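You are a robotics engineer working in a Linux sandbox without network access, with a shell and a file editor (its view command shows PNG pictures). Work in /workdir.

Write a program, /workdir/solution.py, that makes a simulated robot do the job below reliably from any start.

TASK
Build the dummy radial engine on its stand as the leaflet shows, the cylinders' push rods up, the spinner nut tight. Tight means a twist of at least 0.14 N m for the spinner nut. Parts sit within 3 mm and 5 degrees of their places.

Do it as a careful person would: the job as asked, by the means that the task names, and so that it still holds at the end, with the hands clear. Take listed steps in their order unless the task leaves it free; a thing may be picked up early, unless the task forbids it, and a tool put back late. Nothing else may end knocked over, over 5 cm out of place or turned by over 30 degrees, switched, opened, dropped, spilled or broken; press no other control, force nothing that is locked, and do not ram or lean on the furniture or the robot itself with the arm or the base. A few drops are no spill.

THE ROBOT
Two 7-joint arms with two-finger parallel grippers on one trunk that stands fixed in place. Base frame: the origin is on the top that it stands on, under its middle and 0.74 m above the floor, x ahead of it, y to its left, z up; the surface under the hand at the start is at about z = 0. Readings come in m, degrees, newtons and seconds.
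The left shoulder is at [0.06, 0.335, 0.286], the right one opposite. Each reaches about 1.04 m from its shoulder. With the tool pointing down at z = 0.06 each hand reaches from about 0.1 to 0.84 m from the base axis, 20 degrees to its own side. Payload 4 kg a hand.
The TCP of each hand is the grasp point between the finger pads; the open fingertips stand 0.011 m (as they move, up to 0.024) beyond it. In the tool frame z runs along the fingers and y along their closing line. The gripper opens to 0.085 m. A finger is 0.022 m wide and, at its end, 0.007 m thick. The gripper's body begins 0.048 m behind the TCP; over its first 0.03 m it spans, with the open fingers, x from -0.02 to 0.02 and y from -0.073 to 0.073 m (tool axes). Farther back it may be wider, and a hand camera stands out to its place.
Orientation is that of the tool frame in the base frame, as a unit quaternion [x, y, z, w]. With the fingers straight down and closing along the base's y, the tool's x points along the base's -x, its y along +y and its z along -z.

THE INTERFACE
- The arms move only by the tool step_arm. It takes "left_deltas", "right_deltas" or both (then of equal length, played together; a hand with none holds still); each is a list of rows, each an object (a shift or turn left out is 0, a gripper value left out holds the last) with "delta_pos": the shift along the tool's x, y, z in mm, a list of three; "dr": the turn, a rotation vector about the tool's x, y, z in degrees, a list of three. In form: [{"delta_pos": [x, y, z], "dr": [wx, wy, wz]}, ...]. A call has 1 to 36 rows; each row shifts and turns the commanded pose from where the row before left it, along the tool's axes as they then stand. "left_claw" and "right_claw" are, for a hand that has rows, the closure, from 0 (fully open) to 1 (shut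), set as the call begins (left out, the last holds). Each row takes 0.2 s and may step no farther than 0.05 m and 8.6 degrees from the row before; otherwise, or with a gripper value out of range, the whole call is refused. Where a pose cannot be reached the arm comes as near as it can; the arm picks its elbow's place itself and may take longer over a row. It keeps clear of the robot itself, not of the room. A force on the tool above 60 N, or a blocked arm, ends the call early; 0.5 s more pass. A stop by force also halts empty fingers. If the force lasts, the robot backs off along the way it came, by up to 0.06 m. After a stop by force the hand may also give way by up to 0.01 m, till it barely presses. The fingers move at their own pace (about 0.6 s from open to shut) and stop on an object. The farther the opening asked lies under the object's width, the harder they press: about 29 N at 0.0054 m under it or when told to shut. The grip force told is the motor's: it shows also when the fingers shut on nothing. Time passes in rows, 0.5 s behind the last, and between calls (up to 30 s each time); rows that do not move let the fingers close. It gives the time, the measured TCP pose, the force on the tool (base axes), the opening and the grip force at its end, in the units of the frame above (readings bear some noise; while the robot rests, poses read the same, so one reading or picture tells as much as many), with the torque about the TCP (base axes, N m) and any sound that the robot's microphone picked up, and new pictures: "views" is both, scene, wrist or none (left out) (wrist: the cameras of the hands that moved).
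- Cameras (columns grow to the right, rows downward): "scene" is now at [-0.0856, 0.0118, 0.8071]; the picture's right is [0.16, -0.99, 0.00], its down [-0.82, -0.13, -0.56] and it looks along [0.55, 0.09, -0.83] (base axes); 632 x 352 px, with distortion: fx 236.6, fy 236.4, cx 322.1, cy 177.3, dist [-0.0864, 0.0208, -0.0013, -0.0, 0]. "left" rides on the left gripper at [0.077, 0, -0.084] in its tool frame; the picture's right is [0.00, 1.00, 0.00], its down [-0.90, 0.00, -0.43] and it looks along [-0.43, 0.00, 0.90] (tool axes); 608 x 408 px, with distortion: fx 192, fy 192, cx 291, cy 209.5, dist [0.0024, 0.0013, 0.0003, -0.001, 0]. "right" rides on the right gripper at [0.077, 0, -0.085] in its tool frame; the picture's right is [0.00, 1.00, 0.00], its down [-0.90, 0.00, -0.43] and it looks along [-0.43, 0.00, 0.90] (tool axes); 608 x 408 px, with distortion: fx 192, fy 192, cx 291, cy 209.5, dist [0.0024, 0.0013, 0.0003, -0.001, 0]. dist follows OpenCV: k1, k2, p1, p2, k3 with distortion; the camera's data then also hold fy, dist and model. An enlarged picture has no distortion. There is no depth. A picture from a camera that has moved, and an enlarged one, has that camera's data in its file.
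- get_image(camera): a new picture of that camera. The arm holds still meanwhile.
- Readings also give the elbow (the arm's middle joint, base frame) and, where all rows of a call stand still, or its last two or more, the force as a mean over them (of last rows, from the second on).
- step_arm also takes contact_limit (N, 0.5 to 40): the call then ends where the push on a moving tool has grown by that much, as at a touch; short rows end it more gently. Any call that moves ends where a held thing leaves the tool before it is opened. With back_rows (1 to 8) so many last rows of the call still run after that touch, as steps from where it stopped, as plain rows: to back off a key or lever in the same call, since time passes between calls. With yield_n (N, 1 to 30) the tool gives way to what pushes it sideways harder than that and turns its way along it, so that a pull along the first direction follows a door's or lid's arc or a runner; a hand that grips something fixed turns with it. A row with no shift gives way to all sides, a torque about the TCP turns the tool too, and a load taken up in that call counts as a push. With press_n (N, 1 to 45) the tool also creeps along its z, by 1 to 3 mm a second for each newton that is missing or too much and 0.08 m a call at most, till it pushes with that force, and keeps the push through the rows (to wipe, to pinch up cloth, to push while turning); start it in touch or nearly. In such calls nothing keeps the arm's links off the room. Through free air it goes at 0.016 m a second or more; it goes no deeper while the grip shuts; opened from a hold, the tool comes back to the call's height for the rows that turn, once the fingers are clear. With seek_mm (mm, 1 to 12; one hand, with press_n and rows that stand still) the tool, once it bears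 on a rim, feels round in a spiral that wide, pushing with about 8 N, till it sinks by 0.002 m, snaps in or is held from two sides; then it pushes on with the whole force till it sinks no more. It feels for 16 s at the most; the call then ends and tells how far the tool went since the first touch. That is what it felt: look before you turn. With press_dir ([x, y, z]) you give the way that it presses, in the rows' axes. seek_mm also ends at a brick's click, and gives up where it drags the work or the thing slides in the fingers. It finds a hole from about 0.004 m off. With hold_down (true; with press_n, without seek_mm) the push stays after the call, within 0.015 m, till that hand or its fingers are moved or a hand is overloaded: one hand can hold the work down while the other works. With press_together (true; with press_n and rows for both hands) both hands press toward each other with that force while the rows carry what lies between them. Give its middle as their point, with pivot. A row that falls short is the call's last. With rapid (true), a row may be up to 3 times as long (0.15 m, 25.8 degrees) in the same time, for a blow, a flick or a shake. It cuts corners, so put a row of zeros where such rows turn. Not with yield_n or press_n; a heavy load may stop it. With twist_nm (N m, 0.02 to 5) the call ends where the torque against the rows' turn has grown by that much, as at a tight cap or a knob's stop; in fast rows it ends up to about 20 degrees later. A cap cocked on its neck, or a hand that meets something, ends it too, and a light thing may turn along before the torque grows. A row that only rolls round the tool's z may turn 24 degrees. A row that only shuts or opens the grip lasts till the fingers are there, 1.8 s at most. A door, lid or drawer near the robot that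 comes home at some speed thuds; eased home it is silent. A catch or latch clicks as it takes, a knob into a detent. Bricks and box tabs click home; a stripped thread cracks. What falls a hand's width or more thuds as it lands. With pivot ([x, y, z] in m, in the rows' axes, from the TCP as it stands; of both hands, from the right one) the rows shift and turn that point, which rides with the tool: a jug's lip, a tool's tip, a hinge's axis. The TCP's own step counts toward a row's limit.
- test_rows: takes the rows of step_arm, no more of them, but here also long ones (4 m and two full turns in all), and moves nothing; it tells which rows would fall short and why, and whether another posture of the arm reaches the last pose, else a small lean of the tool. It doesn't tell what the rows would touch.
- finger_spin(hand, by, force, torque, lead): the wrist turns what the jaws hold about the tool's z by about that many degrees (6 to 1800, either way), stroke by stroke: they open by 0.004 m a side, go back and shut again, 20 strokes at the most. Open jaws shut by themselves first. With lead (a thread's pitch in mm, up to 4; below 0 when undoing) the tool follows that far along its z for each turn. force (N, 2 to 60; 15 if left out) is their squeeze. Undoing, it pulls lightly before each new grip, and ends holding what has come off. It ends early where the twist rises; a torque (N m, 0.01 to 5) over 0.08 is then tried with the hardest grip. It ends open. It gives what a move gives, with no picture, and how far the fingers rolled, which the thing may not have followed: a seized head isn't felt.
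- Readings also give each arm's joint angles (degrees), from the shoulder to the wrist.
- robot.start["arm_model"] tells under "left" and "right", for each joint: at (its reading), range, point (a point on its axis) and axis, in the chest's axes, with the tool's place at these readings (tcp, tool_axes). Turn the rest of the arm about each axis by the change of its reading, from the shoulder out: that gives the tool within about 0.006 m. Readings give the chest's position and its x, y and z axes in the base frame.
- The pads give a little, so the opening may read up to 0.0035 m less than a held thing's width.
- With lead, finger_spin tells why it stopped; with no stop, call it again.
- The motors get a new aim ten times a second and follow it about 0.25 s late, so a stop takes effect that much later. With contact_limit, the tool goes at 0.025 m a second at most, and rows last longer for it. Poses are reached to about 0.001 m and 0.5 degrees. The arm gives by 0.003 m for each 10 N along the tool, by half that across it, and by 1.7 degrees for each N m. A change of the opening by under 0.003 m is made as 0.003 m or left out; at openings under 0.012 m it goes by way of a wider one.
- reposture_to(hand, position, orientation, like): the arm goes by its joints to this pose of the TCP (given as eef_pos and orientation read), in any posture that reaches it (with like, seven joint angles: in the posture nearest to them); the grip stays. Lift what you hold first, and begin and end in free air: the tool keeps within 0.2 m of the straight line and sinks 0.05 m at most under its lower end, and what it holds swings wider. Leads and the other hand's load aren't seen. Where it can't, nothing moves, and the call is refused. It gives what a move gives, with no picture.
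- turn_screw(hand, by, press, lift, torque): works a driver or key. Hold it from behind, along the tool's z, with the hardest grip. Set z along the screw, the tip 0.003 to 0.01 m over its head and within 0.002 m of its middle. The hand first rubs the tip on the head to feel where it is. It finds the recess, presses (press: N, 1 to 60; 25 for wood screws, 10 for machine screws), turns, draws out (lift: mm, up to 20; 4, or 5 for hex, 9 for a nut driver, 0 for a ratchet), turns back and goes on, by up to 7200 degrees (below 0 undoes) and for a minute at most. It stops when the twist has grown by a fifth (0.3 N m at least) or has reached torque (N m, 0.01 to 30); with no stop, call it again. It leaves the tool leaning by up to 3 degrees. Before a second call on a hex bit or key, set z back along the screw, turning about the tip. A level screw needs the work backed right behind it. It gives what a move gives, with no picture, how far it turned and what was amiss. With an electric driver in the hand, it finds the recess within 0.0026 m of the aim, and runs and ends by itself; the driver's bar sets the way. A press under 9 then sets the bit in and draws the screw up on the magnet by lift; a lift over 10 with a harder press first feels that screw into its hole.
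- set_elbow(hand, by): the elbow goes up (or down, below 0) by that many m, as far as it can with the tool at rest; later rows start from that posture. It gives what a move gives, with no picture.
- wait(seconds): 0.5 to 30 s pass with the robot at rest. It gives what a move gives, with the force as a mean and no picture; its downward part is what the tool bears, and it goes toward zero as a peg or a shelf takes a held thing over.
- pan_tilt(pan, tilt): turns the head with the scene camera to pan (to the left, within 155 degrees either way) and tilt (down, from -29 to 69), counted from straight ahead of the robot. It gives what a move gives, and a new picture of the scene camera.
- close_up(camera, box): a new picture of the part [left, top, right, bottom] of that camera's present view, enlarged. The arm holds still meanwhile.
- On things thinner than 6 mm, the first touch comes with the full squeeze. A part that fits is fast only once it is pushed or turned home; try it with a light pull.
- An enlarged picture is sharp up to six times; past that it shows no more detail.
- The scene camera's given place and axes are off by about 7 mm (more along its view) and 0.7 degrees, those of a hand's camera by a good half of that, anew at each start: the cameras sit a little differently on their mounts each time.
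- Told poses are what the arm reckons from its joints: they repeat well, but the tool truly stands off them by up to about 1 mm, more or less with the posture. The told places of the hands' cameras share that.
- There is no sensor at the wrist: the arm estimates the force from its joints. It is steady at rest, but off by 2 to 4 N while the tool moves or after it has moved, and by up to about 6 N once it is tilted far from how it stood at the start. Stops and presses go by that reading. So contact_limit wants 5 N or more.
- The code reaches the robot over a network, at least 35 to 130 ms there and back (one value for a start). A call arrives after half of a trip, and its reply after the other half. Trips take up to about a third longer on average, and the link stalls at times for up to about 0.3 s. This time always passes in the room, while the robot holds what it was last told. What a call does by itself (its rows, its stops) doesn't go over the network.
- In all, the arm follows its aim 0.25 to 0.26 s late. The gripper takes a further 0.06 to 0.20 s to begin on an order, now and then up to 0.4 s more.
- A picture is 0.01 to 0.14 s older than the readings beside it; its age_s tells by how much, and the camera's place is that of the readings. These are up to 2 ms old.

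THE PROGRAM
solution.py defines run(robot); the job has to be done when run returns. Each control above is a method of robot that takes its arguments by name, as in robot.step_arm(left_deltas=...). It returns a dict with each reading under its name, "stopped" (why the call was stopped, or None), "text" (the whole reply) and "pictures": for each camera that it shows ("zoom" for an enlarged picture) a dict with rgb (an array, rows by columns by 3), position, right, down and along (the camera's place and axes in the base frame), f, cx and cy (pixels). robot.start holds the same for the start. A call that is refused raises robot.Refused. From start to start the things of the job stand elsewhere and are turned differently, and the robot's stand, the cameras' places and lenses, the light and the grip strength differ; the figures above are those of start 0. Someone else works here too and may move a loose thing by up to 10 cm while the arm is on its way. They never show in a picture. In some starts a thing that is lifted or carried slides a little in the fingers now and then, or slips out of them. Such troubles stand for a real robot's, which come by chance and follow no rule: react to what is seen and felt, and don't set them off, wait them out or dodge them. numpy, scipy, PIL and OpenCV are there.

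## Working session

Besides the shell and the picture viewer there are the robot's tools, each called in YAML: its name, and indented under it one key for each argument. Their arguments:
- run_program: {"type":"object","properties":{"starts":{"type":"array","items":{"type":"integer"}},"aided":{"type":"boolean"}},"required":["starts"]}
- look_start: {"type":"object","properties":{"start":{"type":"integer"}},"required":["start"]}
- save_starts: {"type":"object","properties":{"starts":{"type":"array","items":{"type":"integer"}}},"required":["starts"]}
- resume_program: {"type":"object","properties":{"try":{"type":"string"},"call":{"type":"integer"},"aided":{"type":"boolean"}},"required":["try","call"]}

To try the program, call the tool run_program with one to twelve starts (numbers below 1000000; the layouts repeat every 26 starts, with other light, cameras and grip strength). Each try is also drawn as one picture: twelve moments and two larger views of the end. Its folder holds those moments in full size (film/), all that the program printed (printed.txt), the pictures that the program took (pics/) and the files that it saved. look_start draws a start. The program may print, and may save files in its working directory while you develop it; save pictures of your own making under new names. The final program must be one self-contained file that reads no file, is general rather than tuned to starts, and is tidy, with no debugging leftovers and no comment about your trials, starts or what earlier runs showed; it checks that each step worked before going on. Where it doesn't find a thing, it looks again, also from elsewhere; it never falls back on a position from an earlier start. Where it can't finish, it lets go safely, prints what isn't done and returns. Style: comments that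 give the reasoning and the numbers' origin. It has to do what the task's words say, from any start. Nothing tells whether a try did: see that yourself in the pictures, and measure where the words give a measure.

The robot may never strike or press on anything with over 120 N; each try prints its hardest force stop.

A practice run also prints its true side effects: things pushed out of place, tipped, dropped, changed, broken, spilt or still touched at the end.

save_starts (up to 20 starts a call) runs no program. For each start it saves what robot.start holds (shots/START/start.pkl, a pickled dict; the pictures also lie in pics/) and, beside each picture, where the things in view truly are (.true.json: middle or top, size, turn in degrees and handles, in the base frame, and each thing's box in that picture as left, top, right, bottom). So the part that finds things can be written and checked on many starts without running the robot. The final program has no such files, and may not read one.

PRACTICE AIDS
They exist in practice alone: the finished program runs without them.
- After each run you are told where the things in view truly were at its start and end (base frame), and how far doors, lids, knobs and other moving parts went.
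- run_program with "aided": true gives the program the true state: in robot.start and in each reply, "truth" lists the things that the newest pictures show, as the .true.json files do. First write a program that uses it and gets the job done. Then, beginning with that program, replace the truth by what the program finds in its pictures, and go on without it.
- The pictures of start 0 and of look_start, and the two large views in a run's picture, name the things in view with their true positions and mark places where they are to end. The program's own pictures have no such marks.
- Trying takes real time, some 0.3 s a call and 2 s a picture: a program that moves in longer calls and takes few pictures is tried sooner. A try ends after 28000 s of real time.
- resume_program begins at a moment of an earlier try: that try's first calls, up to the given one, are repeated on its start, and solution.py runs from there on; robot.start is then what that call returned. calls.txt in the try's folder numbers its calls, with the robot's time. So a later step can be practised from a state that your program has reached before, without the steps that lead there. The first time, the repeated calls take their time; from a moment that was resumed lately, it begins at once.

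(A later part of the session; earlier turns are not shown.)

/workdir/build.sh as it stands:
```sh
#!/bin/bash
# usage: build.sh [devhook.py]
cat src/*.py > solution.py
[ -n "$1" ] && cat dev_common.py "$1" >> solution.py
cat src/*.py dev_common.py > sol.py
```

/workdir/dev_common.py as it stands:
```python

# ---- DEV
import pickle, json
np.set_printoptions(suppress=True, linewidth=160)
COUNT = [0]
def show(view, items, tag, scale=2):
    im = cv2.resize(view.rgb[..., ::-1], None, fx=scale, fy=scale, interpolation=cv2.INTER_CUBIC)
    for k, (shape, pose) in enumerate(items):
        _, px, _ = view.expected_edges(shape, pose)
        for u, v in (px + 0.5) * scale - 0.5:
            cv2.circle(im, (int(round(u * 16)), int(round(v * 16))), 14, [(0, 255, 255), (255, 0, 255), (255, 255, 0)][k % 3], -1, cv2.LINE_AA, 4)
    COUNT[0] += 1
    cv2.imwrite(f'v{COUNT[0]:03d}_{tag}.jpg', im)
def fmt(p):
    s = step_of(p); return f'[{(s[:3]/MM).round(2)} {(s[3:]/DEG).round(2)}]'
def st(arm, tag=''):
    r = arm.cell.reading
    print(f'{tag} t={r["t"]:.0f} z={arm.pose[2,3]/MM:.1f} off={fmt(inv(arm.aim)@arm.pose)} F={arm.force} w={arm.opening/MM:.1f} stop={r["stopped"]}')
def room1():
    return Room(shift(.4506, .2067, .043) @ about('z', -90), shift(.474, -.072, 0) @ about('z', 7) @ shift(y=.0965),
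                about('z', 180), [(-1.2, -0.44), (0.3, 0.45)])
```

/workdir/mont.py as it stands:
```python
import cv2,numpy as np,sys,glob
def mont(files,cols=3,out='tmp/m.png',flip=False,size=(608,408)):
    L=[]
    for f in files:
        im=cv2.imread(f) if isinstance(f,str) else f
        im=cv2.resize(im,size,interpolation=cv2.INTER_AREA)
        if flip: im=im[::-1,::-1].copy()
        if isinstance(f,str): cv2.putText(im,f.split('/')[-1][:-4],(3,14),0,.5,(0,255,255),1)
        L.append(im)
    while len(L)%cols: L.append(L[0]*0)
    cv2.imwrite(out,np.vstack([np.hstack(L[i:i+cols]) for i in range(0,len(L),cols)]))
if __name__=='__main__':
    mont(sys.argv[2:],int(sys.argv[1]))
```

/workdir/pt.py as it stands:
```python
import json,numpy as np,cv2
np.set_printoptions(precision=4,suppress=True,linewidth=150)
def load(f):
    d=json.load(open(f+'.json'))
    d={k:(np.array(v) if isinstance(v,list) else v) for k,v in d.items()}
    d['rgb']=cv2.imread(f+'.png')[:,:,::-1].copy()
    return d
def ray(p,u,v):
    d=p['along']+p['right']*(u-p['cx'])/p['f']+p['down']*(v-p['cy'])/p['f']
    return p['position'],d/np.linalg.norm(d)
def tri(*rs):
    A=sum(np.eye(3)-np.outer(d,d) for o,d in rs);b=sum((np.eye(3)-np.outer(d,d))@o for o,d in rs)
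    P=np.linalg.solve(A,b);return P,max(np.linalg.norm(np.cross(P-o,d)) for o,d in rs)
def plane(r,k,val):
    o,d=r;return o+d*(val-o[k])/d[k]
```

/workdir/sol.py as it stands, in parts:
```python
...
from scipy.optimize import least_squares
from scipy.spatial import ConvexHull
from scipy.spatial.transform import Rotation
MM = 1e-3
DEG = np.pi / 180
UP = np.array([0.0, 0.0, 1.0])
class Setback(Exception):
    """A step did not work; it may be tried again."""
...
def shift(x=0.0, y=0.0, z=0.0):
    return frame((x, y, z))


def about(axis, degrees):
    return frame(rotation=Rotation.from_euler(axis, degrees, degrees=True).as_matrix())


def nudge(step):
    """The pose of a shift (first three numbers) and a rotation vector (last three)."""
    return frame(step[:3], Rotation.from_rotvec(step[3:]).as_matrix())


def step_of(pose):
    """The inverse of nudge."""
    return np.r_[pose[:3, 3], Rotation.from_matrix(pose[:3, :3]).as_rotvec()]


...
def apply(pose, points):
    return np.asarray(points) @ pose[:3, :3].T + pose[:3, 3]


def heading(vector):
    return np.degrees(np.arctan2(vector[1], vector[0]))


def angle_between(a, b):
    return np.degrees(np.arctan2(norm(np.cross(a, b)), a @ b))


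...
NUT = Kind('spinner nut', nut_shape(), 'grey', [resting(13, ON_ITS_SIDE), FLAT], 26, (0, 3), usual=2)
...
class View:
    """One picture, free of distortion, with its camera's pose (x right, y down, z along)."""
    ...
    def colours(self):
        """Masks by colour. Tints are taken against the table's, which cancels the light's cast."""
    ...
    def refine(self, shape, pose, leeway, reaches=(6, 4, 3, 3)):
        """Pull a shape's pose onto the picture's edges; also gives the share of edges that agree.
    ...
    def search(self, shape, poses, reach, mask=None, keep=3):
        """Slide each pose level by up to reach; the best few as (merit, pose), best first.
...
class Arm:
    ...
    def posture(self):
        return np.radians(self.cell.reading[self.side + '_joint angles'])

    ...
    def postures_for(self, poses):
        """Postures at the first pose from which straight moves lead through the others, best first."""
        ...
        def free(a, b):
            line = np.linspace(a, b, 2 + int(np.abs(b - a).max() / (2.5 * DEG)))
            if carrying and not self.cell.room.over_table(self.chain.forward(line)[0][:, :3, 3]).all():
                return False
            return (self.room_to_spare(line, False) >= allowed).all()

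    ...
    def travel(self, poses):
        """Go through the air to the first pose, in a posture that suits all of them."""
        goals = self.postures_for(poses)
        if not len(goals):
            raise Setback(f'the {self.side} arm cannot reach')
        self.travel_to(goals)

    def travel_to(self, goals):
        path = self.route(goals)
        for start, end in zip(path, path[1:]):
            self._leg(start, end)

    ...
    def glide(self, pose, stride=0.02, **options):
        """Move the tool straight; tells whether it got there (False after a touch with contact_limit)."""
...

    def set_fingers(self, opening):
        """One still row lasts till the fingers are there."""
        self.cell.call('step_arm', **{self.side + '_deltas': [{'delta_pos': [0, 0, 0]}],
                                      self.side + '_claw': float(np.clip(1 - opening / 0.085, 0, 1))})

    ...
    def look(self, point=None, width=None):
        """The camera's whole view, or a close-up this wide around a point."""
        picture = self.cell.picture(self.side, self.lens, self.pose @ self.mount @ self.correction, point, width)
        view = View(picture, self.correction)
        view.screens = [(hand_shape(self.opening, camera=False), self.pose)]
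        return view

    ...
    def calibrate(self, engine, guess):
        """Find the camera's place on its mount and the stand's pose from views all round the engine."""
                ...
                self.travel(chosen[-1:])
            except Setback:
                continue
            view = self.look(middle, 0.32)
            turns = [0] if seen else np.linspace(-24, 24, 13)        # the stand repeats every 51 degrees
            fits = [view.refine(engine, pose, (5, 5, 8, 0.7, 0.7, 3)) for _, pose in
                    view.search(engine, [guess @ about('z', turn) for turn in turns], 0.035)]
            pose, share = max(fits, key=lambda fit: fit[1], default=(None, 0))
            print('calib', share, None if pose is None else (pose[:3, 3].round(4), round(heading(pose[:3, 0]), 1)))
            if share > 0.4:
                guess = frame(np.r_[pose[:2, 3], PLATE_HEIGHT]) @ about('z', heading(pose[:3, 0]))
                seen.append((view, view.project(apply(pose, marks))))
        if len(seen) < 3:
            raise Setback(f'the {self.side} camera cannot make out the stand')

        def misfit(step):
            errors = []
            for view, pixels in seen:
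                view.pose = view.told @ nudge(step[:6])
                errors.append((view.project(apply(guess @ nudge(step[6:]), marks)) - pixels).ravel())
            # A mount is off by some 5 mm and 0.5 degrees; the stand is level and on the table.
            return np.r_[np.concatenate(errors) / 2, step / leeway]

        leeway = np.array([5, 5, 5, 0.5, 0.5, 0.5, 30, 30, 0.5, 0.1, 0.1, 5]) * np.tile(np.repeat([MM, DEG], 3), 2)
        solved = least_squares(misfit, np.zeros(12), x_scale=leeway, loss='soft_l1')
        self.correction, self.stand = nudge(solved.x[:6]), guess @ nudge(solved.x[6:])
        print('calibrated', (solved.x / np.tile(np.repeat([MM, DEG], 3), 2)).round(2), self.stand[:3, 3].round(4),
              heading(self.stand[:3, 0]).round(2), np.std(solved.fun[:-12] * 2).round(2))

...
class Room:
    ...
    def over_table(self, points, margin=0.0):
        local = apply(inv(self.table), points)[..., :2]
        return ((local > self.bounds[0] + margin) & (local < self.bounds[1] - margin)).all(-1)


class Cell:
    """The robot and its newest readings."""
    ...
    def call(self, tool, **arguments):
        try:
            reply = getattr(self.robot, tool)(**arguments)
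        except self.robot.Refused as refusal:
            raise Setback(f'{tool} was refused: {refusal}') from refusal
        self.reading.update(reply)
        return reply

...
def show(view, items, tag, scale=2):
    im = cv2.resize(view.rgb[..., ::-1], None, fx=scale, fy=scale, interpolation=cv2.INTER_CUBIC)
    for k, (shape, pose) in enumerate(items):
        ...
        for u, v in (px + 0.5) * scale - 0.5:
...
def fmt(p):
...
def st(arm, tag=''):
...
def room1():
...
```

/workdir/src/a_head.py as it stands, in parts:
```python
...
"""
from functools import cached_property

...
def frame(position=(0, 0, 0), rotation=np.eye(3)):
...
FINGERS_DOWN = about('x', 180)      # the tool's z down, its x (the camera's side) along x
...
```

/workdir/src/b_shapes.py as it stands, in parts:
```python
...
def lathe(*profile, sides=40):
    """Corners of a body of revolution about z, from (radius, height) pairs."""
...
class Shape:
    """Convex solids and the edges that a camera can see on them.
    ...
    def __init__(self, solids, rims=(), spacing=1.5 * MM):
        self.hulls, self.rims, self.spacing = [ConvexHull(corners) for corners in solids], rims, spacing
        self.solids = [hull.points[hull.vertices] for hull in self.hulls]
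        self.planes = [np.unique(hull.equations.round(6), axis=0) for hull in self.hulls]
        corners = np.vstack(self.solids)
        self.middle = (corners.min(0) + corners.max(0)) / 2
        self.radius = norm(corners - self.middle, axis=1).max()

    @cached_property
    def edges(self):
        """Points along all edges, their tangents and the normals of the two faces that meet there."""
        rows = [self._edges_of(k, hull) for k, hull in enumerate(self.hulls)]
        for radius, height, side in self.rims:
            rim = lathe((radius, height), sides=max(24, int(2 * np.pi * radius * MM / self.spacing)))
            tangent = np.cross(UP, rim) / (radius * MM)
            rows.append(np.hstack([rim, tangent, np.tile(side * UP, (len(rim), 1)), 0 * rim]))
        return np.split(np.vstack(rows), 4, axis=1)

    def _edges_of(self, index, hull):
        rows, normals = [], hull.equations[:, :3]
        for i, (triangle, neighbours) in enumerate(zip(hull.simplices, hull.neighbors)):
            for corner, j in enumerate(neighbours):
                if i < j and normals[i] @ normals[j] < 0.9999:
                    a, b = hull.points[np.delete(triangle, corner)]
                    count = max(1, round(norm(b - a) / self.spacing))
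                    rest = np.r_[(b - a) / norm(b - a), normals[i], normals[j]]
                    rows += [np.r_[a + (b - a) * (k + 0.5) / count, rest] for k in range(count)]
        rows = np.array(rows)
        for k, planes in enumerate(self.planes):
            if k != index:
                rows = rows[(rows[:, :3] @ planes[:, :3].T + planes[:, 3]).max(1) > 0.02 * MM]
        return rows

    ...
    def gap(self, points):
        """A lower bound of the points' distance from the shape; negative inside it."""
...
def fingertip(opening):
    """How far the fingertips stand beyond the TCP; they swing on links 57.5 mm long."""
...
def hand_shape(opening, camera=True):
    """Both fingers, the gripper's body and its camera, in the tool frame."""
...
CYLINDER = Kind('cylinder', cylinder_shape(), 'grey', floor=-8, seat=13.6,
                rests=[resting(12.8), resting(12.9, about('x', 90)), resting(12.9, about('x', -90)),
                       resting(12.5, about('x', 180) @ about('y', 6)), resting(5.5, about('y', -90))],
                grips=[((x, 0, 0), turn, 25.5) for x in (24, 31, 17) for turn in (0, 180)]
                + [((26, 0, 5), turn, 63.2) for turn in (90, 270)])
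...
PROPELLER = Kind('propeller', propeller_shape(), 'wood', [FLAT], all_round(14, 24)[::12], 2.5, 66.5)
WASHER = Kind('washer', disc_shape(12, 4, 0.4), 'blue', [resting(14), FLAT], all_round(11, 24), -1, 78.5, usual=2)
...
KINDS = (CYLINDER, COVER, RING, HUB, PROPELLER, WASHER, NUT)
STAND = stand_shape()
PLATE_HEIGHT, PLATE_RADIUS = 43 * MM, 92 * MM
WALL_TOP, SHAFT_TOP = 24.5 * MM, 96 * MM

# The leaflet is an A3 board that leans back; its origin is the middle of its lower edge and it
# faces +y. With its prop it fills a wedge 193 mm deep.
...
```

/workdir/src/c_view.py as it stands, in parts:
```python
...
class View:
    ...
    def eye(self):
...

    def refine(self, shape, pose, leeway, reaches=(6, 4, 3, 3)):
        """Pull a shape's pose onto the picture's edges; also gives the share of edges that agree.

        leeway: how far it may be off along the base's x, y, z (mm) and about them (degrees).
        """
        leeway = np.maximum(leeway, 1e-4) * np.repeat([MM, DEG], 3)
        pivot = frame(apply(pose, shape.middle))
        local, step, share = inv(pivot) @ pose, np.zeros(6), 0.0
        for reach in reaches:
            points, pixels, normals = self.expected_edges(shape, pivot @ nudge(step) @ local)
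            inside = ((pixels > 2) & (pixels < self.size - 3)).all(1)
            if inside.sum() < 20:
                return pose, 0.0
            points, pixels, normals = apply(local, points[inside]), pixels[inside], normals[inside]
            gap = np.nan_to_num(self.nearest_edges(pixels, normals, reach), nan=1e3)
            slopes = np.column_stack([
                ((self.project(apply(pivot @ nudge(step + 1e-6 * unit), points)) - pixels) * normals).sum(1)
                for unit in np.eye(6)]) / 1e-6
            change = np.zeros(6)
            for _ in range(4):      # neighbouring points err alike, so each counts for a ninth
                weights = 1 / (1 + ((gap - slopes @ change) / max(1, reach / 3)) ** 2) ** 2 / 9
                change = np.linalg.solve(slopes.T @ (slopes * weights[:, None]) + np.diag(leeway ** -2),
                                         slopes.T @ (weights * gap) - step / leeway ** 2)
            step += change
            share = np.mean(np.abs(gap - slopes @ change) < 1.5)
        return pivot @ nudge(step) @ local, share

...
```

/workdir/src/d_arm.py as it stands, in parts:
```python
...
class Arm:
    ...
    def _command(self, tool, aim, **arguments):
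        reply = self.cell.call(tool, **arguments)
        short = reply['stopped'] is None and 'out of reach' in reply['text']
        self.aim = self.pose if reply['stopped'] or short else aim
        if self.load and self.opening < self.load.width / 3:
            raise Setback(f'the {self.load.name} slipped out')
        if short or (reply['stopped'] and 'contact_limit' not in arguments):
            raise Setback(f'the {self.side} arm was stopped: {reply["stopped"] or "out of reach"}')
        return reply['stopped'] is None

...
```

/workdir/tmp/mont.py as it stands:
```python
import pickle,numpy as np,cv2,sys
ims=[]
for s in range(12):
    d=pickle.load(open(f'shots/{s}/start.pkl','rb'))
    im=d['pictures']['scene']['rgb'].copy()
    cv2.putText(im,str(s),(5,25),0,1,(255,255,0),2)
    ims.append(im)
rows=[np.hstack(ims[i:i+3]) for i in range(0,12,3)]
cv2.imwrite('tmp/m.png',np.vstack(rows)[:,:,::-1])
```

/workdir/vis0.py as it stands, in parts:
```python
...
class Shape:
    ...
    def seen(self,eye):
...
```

View /workdir/tmp/m.png

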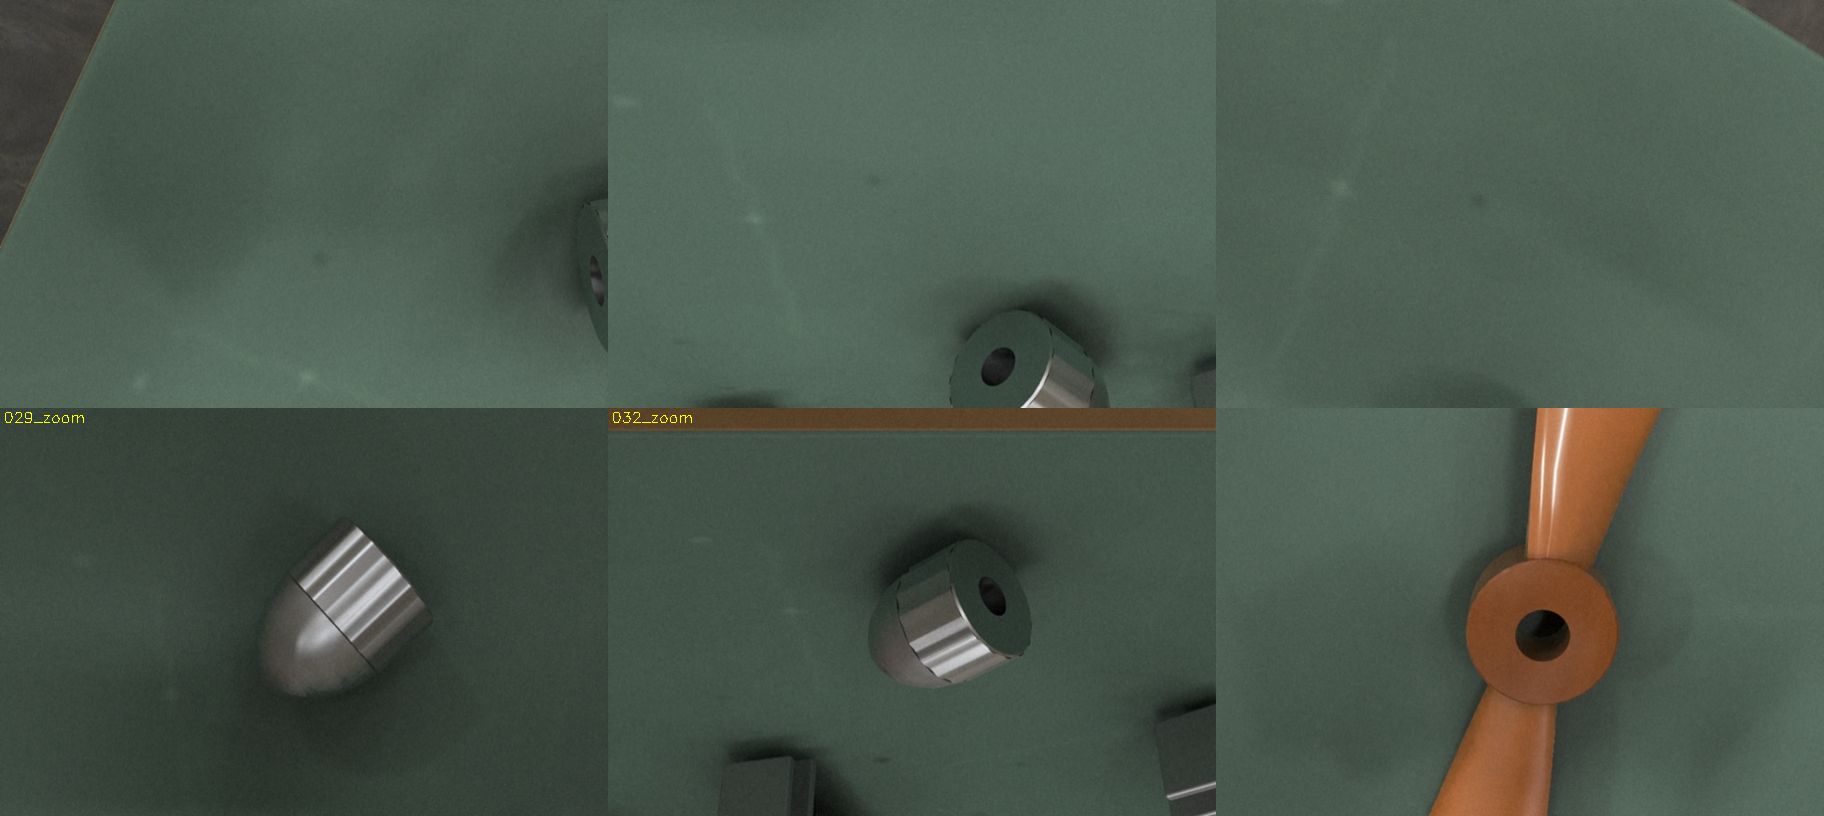

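```bash
cd /workdir; ./build.sh; cat > t_nut.py <<'EOF'
from sol import *
import pt,os
from mont import mont
os.chdir('tmp')
X=nudge(np.array([-3.3,-3.56,1.86,-0.39,-0.07,-0.07])*np.repeat([MM,DEG],3))
for n in ('029','032'):
    v=View(pt.load(f'../runs/005_start1/pics/{n}_zoom'),X)
    poses=[shift(.614,.405)@about('z',a)@shift(-.0165)@NUT.rests[0] for a in range(0,360,10)]
    for k,(m,p) in enumerate(v.search(NUT.shape,poses,.02,mask=~v.colours['table'])):
        q,share=v.refine(NUT.shape,p,(2,2,.3,.3,.3,6))
        print(n,round(m,2),apply(q,NUT.shape.middle).round(4),round(heading(q[:3,2]),1),round(share,2))
        if k==0: show(v,[(NUT.shape,q)],'nut')
mont(['v001_nut.jpg','v002_nut.jpg'],2,out='m.png',size=(912,612))
EOF
python3 t_nut.py
```

```text
029 1.05 [0.6162 0.4024 0.013 ] -140.1 0.47
029 1.03 [0.6143 0.4054 0.013 ] -128.3 0.31
029 1.01 [0.6161 0.4061 0.013 ] -120.3 0.35
032 0.95 [0.6148 0.4045 0.013 ] -137.9 0.82
032 0.86 [0.6156 0.404  0.013 ] -133.2 0.62
032 0.77 [0.6152 0.4046 0.013 ] -146.3 0.46
```

View /workdir/tmp/m.png

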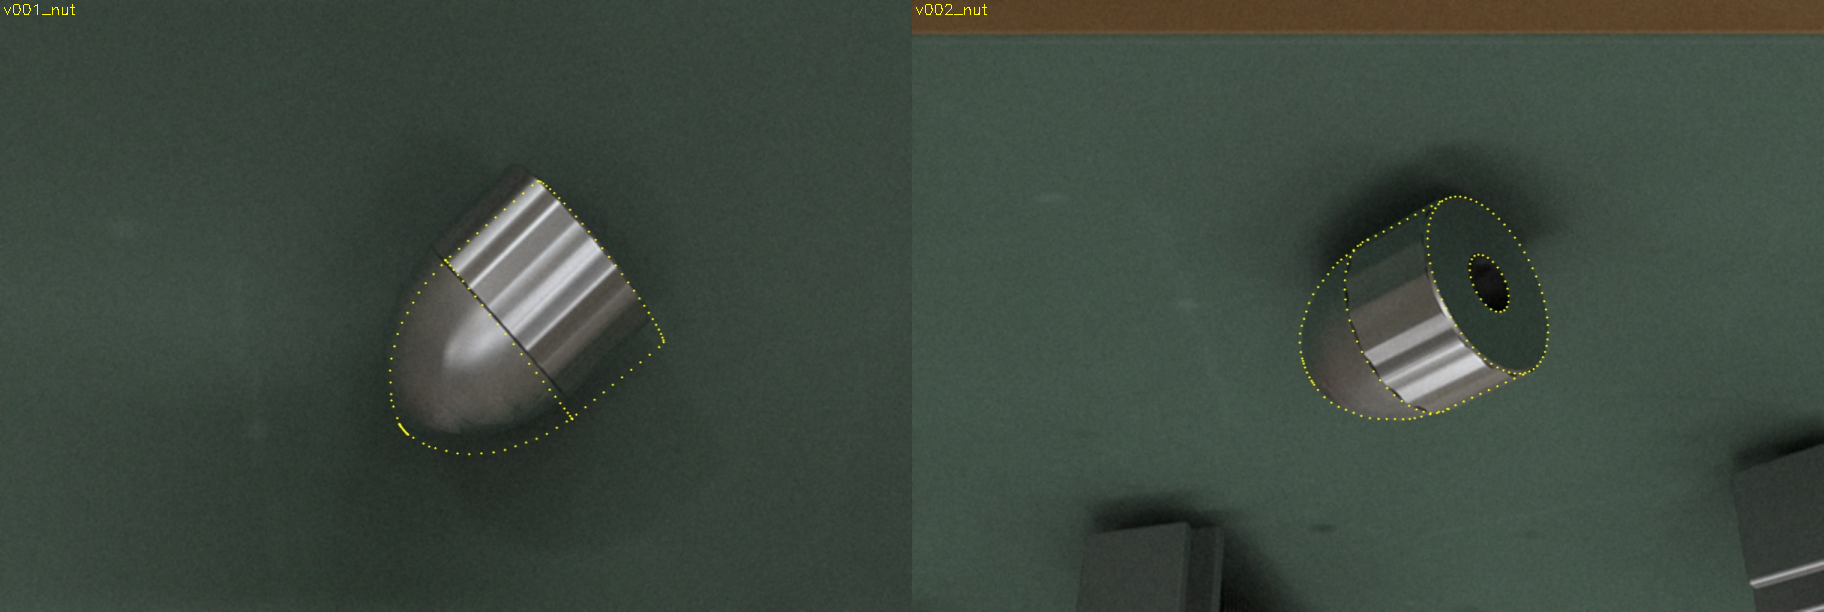

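```bash
cd /workdir; python3 - <<'EOF'
s=open('src/d_arm.py').read()
s=s.replace("""        if self.load and self.opening < self.load.width / 3:""","""        if self.load and self.opening < 0.012:""")
open('src/d_arm.py','w').write(s)
s=open('src/c_view.py').read()
s=s.replace('''    def refine(self, shape, pose, leeway, reaches=(6, 4, 3, 3)):''','''    def refine(self, shape, pose, leeway, axes=np.eye(4), reaches=(6, 4, 3, 3)):''')
s=s.replace('''how far it may be off along the base's x, y, z (mm) and about them (degrees).''','''how far it may be off along the x, y, z of axes (mm) and about them (degrees).''')
s=s.replace('''pivot = frame(apply(pose, shape.middle))''','''pivot = frame(apply(pose, shape.middle), axes[:3, :3])''')
open('src/c_view.py','w').write(s)
EOF
cat > src/g_plan.py <<'EOF'

# ---------------------------------------------------------------- choosing how to hold a part

class Thing:
    """A part and where it was last seen."""

    def __init__(self, kind, pose):
        self.kind, self.pose = kind, pose

    @property
    def middle(self):
        return apply(self.pose, self.kind.shape.middle)

    @property
    def upright(self):
        return self.pose[2, 2] > 0.95


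def on_table(kind, rotation, place=(0, 0)):
    """The pose of a part that is turned so and touches the table, with its middle over a place."""
    pose = frame(rotation=rotation[:3, :3])
    lowest = apply(pose, np.vstack(kind.shape.solids))[:, 2].min()
    return frame(np.r_[place[:2] - apply(pose, kind.shape.middle)[:2], -lowest]) @ pose


class Grasp:
    """The tool's pose on a part, with the closing line level and the fingers leaning about it.

    A part that is not upright is turned a quarter about the closing line before it is set down;
    the fingers then lean the other way.
    """

    def __init__(self, thing, grip, lean):
        point, self.turn, self.span = grip
        kind, pose, self.lean = thing.kind, thing.pose, lean
        line = (pose @ about('z', self.turn))[:3, 1]
        facing = about('z', heading(line) - 90)
        local = inv(pose) @ frame(apply(pose, point)) @ facing @ FINGERS_DOWN @ about('y', lean)
        rolls = [facing @ about('y', roll) @ inv(facing) @ pose for roll in ([0] if thing.upright else [90, -90])]
        self.rest = on_table(kind, max(rolls, key=lambda turned: turned[2, 2] - (turned @ local)[2, 2] / 2))
        if self.rest[2, 2] > 0.95:
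            self.rest = on_table(kind, about('z', heading(self.rest[:3, 0])))
        self.possible = abs(line[2]) < 0.13 and (self.rest @ local)[2, 2] < -0.6
        depths = []
        for end in (pose, self.rest):       # as deep as the fingertips' corners, 11 mm aside, may go
            tool = end @ local
            floor = max(1.8 * MM, end[2, 3] + kind.floor if end[2, 2] > 0.95 else 0)
            depths.append((tool[2, 3] - 11 * MM * abs(tool[2, 0]) - floor) / max(-tool[2, 2], 0.1))
        self.tool = local @ shift(z=min(depths) - fingertip(self.span))


def approach(tool, height=0.08):
    """The way to a tool pose, along the fingers."""
    return [tool @ shift(z=-height), tool]


@cache
def hand_at(span, play):
    return hand_shape(span + play)


def clearance(tool, span, play, points):
    """The least distance between the hand, opened by play beyond the span, and some points."""
    local = apply(inv(tool), points)
    local = local[(np.abs(local) < 0.13).all(1)]
    return hand_at(span, play).gap(local).min(initial=0.02) if len(local) else 0.02
EOF
sed -i 's/from functools import cached_property/from functools import cache, cached_property/' src/a_head.py
python3 - <<'EOF'
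import json,glob,numpy as np
for k in range(26):
    T={}
    for f in glob.glob(f'/workdir/shots/{k}/pics/*.true.json'):
        for t in json.load(open(f))['things']: T[(t['name'],tuple(t['centre']))]=t
    n={}
    for (a,b) in T: n[a]=n.get(a,0)+1
    print(k,len(T),n.get('finned cylinder'),[x for x in ('crankcase cover','ignition ring','drive hub','wooden propeller','propeller washer','spinner nut','leaflet') if x not in n])
EOF
```

```text
0 14 7 []
1 14 7 []
2 14 7 []
3 15 7 []
4 15 7 []
5 15 7 []
6 14 7 []
7 14 7 []
8 15 7 []
9 14 7 []
10 15 7 []
11 14 7 []
12 14 7 []
13 15 7 []
14 14 7 []
15 15 7 []
16 15 7 []
17 14 7 []
18 15 7 []
19 15 7 []
20 15 7 []
21 14 7 []
22 15 7 []
23 15 7 []
24 15 7 []
25 15 7 []
```

```bash
cd /workdir; python3 - <<'EOF'
s=open('src/b_shapes.py').read()
s=s.replace('''    def _edges_of(self''','''    @cached_property
    def cloud(self):
        """Points all over the shape, about 3 mm apart."""
        points = self.edges[0]
        return points[np.unique((points / (3 * MM)).round(), axis=0, return_index=True)[1]]

    def _edges_of(self''')
s=s.replace('''# The leaflet is an A3''','''FOOT = Shape([lathe((96, -43), (96, -4))])          # encloses the square board under the plate
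PEG = Shape([lathe((36, 0), (36, 5)), lathe((9, 5), (9, 14), (4, 22))])        # the washer's holder

# The leaflet is an A3''')
open('src/b_shapes.py','w').write(s)
s=open('src/d_arm.py').read()
s=s.replace("""            print('calib', share, None if pose is None else (pose[:3, 3].round(4), round(heading(pose[:3, 0]), 1)))\n""","")
s=s.replace("""        print('calibrated', (solved.x / np.tile(np.repeat([MM, DEG], 3), 2)).round(2), self.stand[:3, 3].round(4),
              heading(self.stand[:3, 0]).round(2), np.std(solved.fun[:-12] * 2).round(2))""",
"""        log('calibrated', self.side, len(seen), fmt(self.correction), fmt(self.stand), np.std(solved.fun[:-12] * 2).round(2))  # DEV""")
s=s.replace("""        view = View(picture, self.correction)
""","""        view = View(picture, self.correction)
        log_bias(self, view)  # DEV
""")
s=s.replace('''    def set_fingers(self''','''    def feel_for_hole(self):
        """Bearing lightly on a rim, spiral round till the load sinks in."""
        down = self.aim[:3, :3].T @ -UP
        self.cell.call('step_arm', **{self.side + '_deltas': [{'delta_pos': [0, 0, 0]}] * 3},
                       press_n=9, seek_mm=4, press_dir=down.tolist())
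        self.aim = self.pose
        log('seek', self.cell.reading['text'][:300])  # DEV

    def set_fingers(self''')
open('src/d_arm.py','w').write(s)
EOF
cat > src/h_job.py <<'EOF'

# ---------------------------------------------------------------- the job

CARRY_HEIGHT = 0.19         # a part's height when it arrives over the engine: clear of the shaft


class Plan:
    """Which arm takes which thing and how; spot is None if it goes straight onto the engine."""

    def __init__(self, arm, thing, grip, lean, play, way, spot):
        self.arm, self.thing, self.grip, self.lean = arm, thing, grip, lean
        self.play, self.way, self.spot = play, way, spot


class Job:
    def __init__(self, cell):
        self.cell = cell
        self.things = []            # loose parts
        self.clutter = []           # (shape, pose) of what else stands about
        self.fitted = []            # parts on the engine, posed in the stand's frame
        self.builder = min(cell.arms, key=lambda arm: norm((arm.chain.points[1] - cell.room.stand[:3, 3])[:2]))

    def stand(self, arm):
        return self.cell.room.stand if arm.stand is None else arm.stand

    def engine(self):
        """The shapes on the stand, posed in its frame."""
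        return [(STAND, np.eye(4))] + [(part.kind.shape, part.pose) for part in self.fitted]

    def obstacles(self, arm, but=None):
        """Points on all that the hand must not touch."""
        items = [(thing.kind.shape, thing.pose) for thing in self.things if thing is not but]
        items += [(shape, self.stand(arm) @ pose) for shape, pose in self.engine() + [(FOOT, np.eye(4))]]
        return np.vstack([apply(pose, shape.cloud) for shape, pose in items + self.clutter])

    # ---- planning

    def seats(self, kind):
        """The poses, in the stand's frame, that the next part of a kind may take."""
        if kind is CYLINDER:
            slots = [about('z', k * 360 / 7) @ shift(32.5 * MM, 0, kind.seat) for k in range(7)]
            return [slot for slot in slots if all(norm(slot - part.pose) > 0.1 for part in self.fitted)]
        # The leaflet shows the propeller square to the stand's middle line.
        return [about('z', turn) @ shift(z=kind.seat) for turn in ((90, 270) if kind is PROPELLER else range(0, 360, 30))]

    def ways_to_seat(self, arm, kind, tool, span, points):
        """(seat, the tool's way there) for each seat that a part held so can be brought to."""
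        ways = [(seat, self.stand(arm) @ seat @ tool) for seat in self.seats(kind)]
        for seat, home in sorted(ways, key=lambda way: norm(step_of(inv(arm.pose) @ way[1])[3:])):
            way = [shift(z=CARRY_HEIGHT - PLATE_HEIGHT - kind.seat) @ home, home, home @ shift(z=-0.07)]
            if len(arm.postures_for(way)) and clearance(shift(z=4 * MM) @ home, span, 8 * MM, points) > 0:
                yield seat, way

    def free_spots(self, thing, points):
        """Bare places in the builder's easy reach, the nearest to a thing first."""
        room = self.cell.room
        spots = np.mgrid[-0.3:0.8:0.03, -0.9:0.9:0.03, 0:1].reshape(3, -1).T
        reach = norm((spots - self.builder.chain.points[1])[:, :2], axis=1)
        spots = spots[(reach > 0.33) & (reach < 0.62) & room.over_table(spots, 0.06)
                      & (room.gap(spots + 0.1 * UP) > 0.11) & (norm(spots - room.stand[:3, 3], axis=1) < 0.45)
                      & (norm(spots - room.stand[:3, 3], axis=1) > 0.17)]
        spare = KDTree(points[:, :2]).query(spots[:, :2])[0] - min(thing.kind.shape.radius, 0.05)
        cost = norm(spots - thing.middle, axis=1) - 5 * np.minimum(spare, 0.05)
        return spots[spare > 0.025][np.argsort(cost[spare > 0.025])]

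    def way_to_spot(self, arm, kind, rest, tool, span, spots, points):
        """(pose, the tool's way there) for setting a part down in a rest pose; None if there is none."""
        for spot in spots[:8], spots[8::6]:
            for turn in 0, 45, -45, 90, -90, 135, -135, 180:
                for place in spot:
                    pose = on_table(kind, about('z', turn) @ rest, place)
                    way = [shift(z=0.1) @ pose @ tool, pose @ tool, pose @ tool @ shift(z=-0.06)]
                    if (len(arm.postures_for(way)) and clearance(way[1], span, 12 * MM, points) > 8 * MM
                            and all(norm(points - apply(pose, centre), axis=1).min() > radius + 0.01
                                    and self.cell.room.over_table(apply(pose, centre), 0.03)
                                    for centre, radius in kind.balls)):
                        return pose, way
        return None

    def way_to_pick(self, arm, tool):
        """Along the fingers from as near as the air is free."""
        for height in 0.08, 0.14:
            way = [tool @ shift(z=-height), tool, shift(z=height) @ tool]
            if len(arm.postures_for(way)):
                return way
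        return None

    def options(self, thing):
        """All ways to pick a thing up that keep the hand off its neighbours, each with a cost."""
        points = self.obstacles(self.builder, but=thing)
        points = points[norm(points - thing.middle, axis=1) < 0.2]
        for grip in thing.kind.grips:
            for lean in 0, 15, -15, 30, -30, 45, -45:
                grasp = Grasp(thing, grip, lean)
                if not grasp.possible:
                    continue
                tool = thing.pose @ grasp.tool
                room, play = max((min(clearance(tool, grasp.span, play, points), 6 * MM) + play / 4, play)
                                 for play in (16 * MM, 8 * MM))
                if room < play / 4:
                    continue
                # Upright fingers are best, a low camera is worst; each missing mm of room counts 6 degrees.
                cost = max(lean, -1.5 * lean) + 6 * (10 - room / MM) + norm(grip[0] - thing.kind.grips[0][0]) / MM
                direct = thing.upright and not (thing.kind is CYLINDER and grasp.turn or thing.kind is NUT and lean)
                for arm in self.cell.arms:
                    extra = 25 * (arm is not self.builder) + heading_change(arm.pose, tool) / 30
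                    for fetch in [True] + [False] * direct:
                        yield cost + extra + 60 * fetch, (arm, thing, grip, lean, play, fetch, grasp)

    def plan(self, things):
        """The cheapest of the options for some things that the arms can carry out."""
        options = [option for thing in things for option in self.options(thing)]
        for _, (arm, thing, grip, lean, play, fetch, grasp) in sorted(options, key=lambda option: option[0]):
            way = self.way_to_pick(arm, thing.pose @ grasp.tool)
            if way is None:
                continue
            points = self.obstacles(arm, but=thing)
            if fetch:
                spots = self.free_spots(thing, points)
                found = self.way_to_spot(arm, thing.kind, grasp.rest, grasp.tool, grasp.span, spots, points)
            else:
                found = next(self.ways_to_seat(arm, thing.kind, grasp.tool, grasp.span, points), None)
            if found:
                return Plan(arm, thing, grip, lean, play, way, found[0] if fetch else None)
        return None
EOF
cat >> src/a_head.py <<'EOF'
EOF
python3 - <<'EOF'
s=open('/workdir/src/a_head.py').read()
s=s.replace("import ConvexHull","import ConvexHull, KDTree")
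s=s.replace('''def angle_between''','''def heading_change(a, b):
    """The angle between two poses' turns, in degrees."""
    return norm(step_of(inv(a) @ b)[3:]) / DEG


def angle_between''')
open('/workdir/src/a_head.py','w').write(s)
s=open('/workdir/src/g_plan.py').read()
s=s[:s.index("def approach")]+s[s.index("@cache"):]
open('/workdir/src/g_plan.py','w').write(s)
EOF
cat >> dev_common.py <<'EOF'
def log(*a): print(*a)
MOUNT0 = frame((.077, 0, -.085), Rotation.from_matrix(np.array([[0, 1, 0], [-.9026, 0, -.4305], [-.4305, 0, .9026]]).T).as_matrix())
def log_bias(arm, view):
    T = view.told @ inv(MOUNT0)
    open('bias.txt', 'a').write(f'{arm.side} {arm.aim[:3,3].round(3)} cam-aim {((T-arm.aim)[:3,3]/MM).round(2)} read-aim {((arm.pose-arm.aim)[:3,3]/MM).round(2)} rot {(step_of(inv(arm.aim)@T)[3:]/DEG).round(2)}\n')
NAMES = dict(zip(('finned cylinder', 'crankcase cover', 'ignition ring', 'drive hub', 'wooden propeller', 'propeller washer', 'spinner nut'), KINDS))
def true_things(k):
    import glob
    T = {}
    for f in glob.glob(f'/workdir/shots/{k % 26}/pics/*.true.json'):
        for t in json.load(open(f))['things']: T[(t['name'], tuple(t['centre']))] = t
    out = []
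    for t in T.values():
        kind = NAMES.get(t['name'])
        if kind:
            p = about('z', t['yaw']) @ kind.rests[0]
            out.append(Thing(kind, frame(np.r_[t['centre'][:2] - apply(p, kind.shape.middle)[:2], 0]) @ p))
    return out, [t for t in T.values() if t['name'] == 'leaflet'][0]
EOF
./build.sh; cat > t_plan.py <<'EOF'
import pickle, time
from sol import *
class R: 
    Refused=ValueError
    start=pickle.load(open('shots/1/start.pkl','rb'))
cell=Cell(R); cell.room=room1()
cell.reading['right_joint angles']=[0,0,0,90,0,20,135]
job=Job(cell); job.things,_=true_things(1)
for kind in [CYLINDER]*6+list(KINDS):
    while True:
        t=time.time()
        p=job.plan([x for x in job.things if x.kind is kind])
        if p is None: print(kind.name,'NONE',time.time()-t); break
        print(kind.name,p.arm.side,p.thing.middle.round(2),p.grip[0]/MM,p.grip[1],p.lean,p.play,None if p.spot is None else p.spot[:3,3].round(2),round(time.time()-t,1))
        if p.spot is None:
            g=Grasp(p.thing,p.grip,p.lean); job.things.remove(p.thing)
            seat,_=next(job.ways_to_seat(p.arm,kind,g.tool,g.span,job.obstacles(p.arm)))
            job.fitted.append(Thing(kind,seat)); break
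        p.thing.pose=p.spot
EOF
python3 t_plan.py
```

```text
cylinder left [0.77 0.4  0.02] [24.  0.  0.] 0 0 0.016 None 0.6
cylinder left [0.7  0.32 0.02] [24.  0.  0.] 0 0 0.016 None 0.4
cylinder left [0.58 0.13 0.02] [24.  0.  0.] 0 0 0.016 None 0.3
cylinder left [0.57 0.29 0.02] [17.  0.  0.] 0 0 0.016 None 0.3
cylinder left [0.82 0.2  0.02] [24.  0.  0.] 0 15 0.016 None 0.2
cylinder left [0.68 0.12 0.02] [26.  0.  5.] 270 0 0.016 [0.61 0.16 0.01] 1.3
cylinder left [0.63 0.15 0.02] [24.  0.  0.] 0 0 0.016 None 0.1
cylinder left [0.88 0.3  0.02] [24.  0.  0.] 0 30 0.016 [0.64 0.28 0.01] 0.4
cylinder left [0.66 0.3  0.02] [24.  0.  0.] 0 0 0.016 None 0.1
cover left [0.28 0.23 0.02] [ 0.  0. 30.] 0 15 0.016 None 1.0
ignition ring left [0.31 0.11 0.  ] [ 0.  0. 16.] 330 0 0.016 None 0.3
drive hub left [0.12 0.15 0.01] [ 0.  0. 13.] 105 15 0.016 None 0.4
propeller left [0.37 0.39 0.01] [ 0.  0. 14.] 180 0 0.016 None 0.1
washer left [0.18 0.3  0.02] [ 0.  0. 11.] 15 30 0.016 None 1.1Traceback (most recent call last):
  File "/workdir/t_plan.py", line 12, in <module>
    p=job.plan([x for x in job.things if x.kind is kind])
  File "/workdir/sol.py", line 1042, in plan
    options = [option for thing in things for option in self.options(thing)]
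                                                        ~~~~~~~~~~~~^^^^^^^
  File "/workdir/sol.py", line 1037, in options
    for fetch in [True] + [False] * direct:
                          ~~~~~~~~^~~~~~~~
TypeError: can't multiply sequence by non-int of type 'numpy.bool'
```

```bash
cd /workdir; python3 - <<'EOF'
s=open('/workdir/src/h_job.py').read()
s=s.replace("for fetch in [True] + [False] * direct:","for fetch in (True, False) if direct else (True,):")
s=s.replace("""cost = max(lean, -1.5 * lean) + 6 * (10 - room / MM) + norm(grip[0] - thing.kind.grips[0][0]) / MM""",
"""cost = max(lean, -1.5 * lean) + 6 * (10 - room / MM)
                cost += (norm(grip[0] - thing.kind.grips[0][0]) + (grip[2] - thing.kind.grips[0][2]) / 2) / MM""")
s+='''
    # ---- handling

    def sight(self, arm, thing):
        """Measure a thing from close by; False if it is not there."""
        shape = thing.kind.shape
        view = arm.look(thing.middle, 0.13 if thing.kind is not PROPELLER else 0.2)
        turns = [0] if thing.upright and thing.kind not in (CYLINDER, PROPELLER) else range(-20, 21, 5)
        middle = frame(thing.middle)
        found = view.search(shape, [middle @ about('z', turn) @ inv(middle) @ thing.pose for turn in turns], 0.02,
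                            mask=~view.colours['table'])
        pose, share = view.refine(shape, found[0][1], (2, 2, 0, 0, 0, 4 * (len(turns) > 1)))
        log('sight', thing.kind.name, round(found[0][0], 2), round(share, 2), fmt(inv(thing.pose) @ pose))  # DEV
        show(view, [(shape, pose)], 'sight')  # DEV
        thing.pose = pose
        return True

    def pick(self, plan):
        arm, thing = plan.arm, plan.thing
        arm.set_fingers(plan.grip[2] + plan.play)
        arm.travel(plan.way)
        self.sight(arm, thing)
        grasp = Grasp(thing, plan.grip, plan.lean)
        tool = thing.pose @ grasp.tool
        arm.glide(tool @ shift(z=-0.035))
        if not arm.glide(tool, contact_limit=7):
            raise Setback(f'the fingers met something beside the {thing.kind.name}')
        arm.set_fingers(0)
        st(arm, 'shut')  # DEV
        if abs(arm.opening - grasp.span) > 4 * MM:
            raise Setback(f'the fingers missed the {thing.kind.name}')
        self.things.remove(thing)
        arm.load, arm.held = thing.kind, inv(grasp.tool)
        arm.glide(shift(z=np.dot(plan.way[2][:3, 3] - plan.way[1][:3, 3], UP)) @ tool)
        return grasp

    def measure_load(self, arm):
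        shape, expected = arm.load.shape, arm.aim @ arm.held
        view = arm.look(apply(expected, shape.middle), 0.11 if arm.load is not CYLINDER else 0.15)
        found = view.search(shape, [expected], 0.005)
        pose, share = view.refine(shape, found[0][1], (1, 0.5, 0.3, 0.2, 1, 0.5), axes=arm.aim)
        log('held', arm.load.name, round(found[0][0], 2), round(share, 2), fmt(inv(expected) @ pose))  # DEV
        show(view, [(shape, pose)], 'held')  # DEV
        arm.held = inv(arm.aim) @ pose

    def let_go(self, arm, span):
        arm.load = None
        arm.set_fingers(span + 8 * MM)
        arm.glide(arm.aim @ shift(z=-0.07))

    def set_down(self, arm, grasp):
        """Put the load upright on a free spot."""
        kind, points = arm.load, self.obstacles(arm)
        spots = self.free_spots(Thing(kind, arm.aim @ arm.held), points)
        found = self.way_to_spot(arm, kind, grasp.rest, inv(arm.held), grasp.span, spots, points)
        if found is None:
            raise Setback(f'there is no place to put the {kind.name} down')
        pose, way = found
        arm.travel(way)
        arm.glide(shift(z=0.015) @ way[1])
        self.measure_load(arm)
        arm.glide(shift(z=-3 * MM) @ way[1], contact_limit=5)
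        st(arm, 'set down')  # DEV
        self.things.append(Thing(kind, pose))
        self.let_go(arm, grasp.span + 6 * MM)

    def fit_load(self, arm, grasp):
        kind, points = arm.load, self.obstacles(arm)
        seat, way = next(self.ways_to_seat(arm, kind, inv(arm.held), grasp.span, points))
        arm.travel(way)
        home = arm.stand @ seat
        entry = 28 * MM if kind is CYLINDER else SHAFT_TOP - kind.seat + 8 * MM
        arm.glide(shift(z=entry) @ way[1])
        self.measure_load(arm)
        tool = inv(arm.held)
        if kind is CYLINDER:
            for out, up in (1.5, 26), (1.5, 22), (-0.5, 22), (-0.5, 17), (0, -3):
                arm.glide(home @ shift(out * MM, 0, up * MM) @ tool, contact_limit=8)
        elif kind is NUT:
            arm.glide(shift(z=entry - 4 * MM) @ home @ tool)
            arm.glide(home @ tool, contact_limit=5)
            st(arm, 'nut on')  # DEV
            log('nut depth', fmt(inv(home) @ arm.aim @ arm.held))  # DEV
            return self.screw(arm, home)
        else:
            arm.glide(shift(z=entry - 4 * MM) @ home @ tool)
            arm.glide(shift(z=3 * MM if kind is WASHER else -3 * MM) @ home @ tool, contact_limit=8)
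        st(arm, 'seated')  # DEV
        log('depth', fmt(inv(home) @ arm.aim @ arm.held))  # DEV
        self.let_go(arm, grasp.span)
        self.fitted.append(Thing(kind, seat))
        view = arm.look(apply(home, kind.shape.middle), 0.15)
        pose, share = view.refine(kind.shape, home, (1, 1, 1, 1, 1, 1))
        log('fitted', round(share, 2), fmt(inv(home) @ pose))  # DEV
        show(view, [(kind.shape, pose)], 'fitted')  # DEV
        arm.glide(shift(z=max(0.0, 0.2 - arm.aim[2, 3])) @ arm.aim)
'''
open('/workdir/src/h_job.py','w').write(s)
EOF
cat > dev_b.py <<'EOF'
def screw(self, arm, home):
    for k in range(4):
        r = arm.cell.call('finger_spin', hand=arm.side, by=720, force=15, torque=0.25, lead=1.25)
        print(r['text'][:420]); st(arm, 'spun')
        arm.aim = arm.pose
        view = arm.look(apply(home, [0, 0, .01]), 0.12); show(view, [], 'spun')
Job.screw = screw
def run(robot):
    cell = Cell(robot); cell.room = room1()
    L, R = cell.arms
    R.travel_to(np.radians([[0, 0, 0, 90, 0, 20, np.degrees(R.posture[6])]]))
    L.calibrate(STAND, cell.room.stand @ shift(.008, -.005) @ about('z', 10))
    job = Job(cell); job.things, _ = true_things(1)
    for kind in [CYLINDER] * 6 + list(KINDS):
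        for attempt in range(3):
            p = job.plan([x for x in job.things if x.kind is kind])
            print('PLAN', kind.name, p.arm.side, p.thing.middle.round(2), p.grip[0] / MM, p.grip[1], p.lean, p.play, p.spot is not None)
            g = job.pick(p)
            if p.spot is None:
                job.fit_load(p.arm, g); break
            job.set_down(p.arm, g)
EOF
./build.sh dev_b.py; python3 t_plan.py | tail -9
```

```text
cylinder left [0.88 0.3  0.02] [24.  0.  0.] 0 30 0.016 [0.64 0.28 0.01] 0.4
cylinder left [0.66 0.3  0.02] [24.  0.  0.] 0 0 0.016 None 0.1
cover left [0.28 0.23 0.02] [ 0.  0. 30.] 0 15 0.016 None 1.1
ignition ring left [0.31 0.11 0.  ] [ 0.  0. 16.] 330 0 0.016 None 0.3
drive hub left [0.12 0.15 0.01] [ 0.  0. 13.] 105 15 0.016 None 0.5
propeller left [0.37 0.39 0.01] [ 0.  0. 14.] 180 0 0.016 None 0.1
washer left [0.18 0.3  0.02] [ 0.  0. 11.] 15 30 0.016 None 1.3
spinner nut left [0.61 0.4  0.01] [ 0.  0. 14.] 180 45 0.016 [0.6  0.36 0.  ] 0.1
spinner nut left [0.6  0.36 0.02] [ 0.  0. 14.] 285 0 0.016 None 0.2
```

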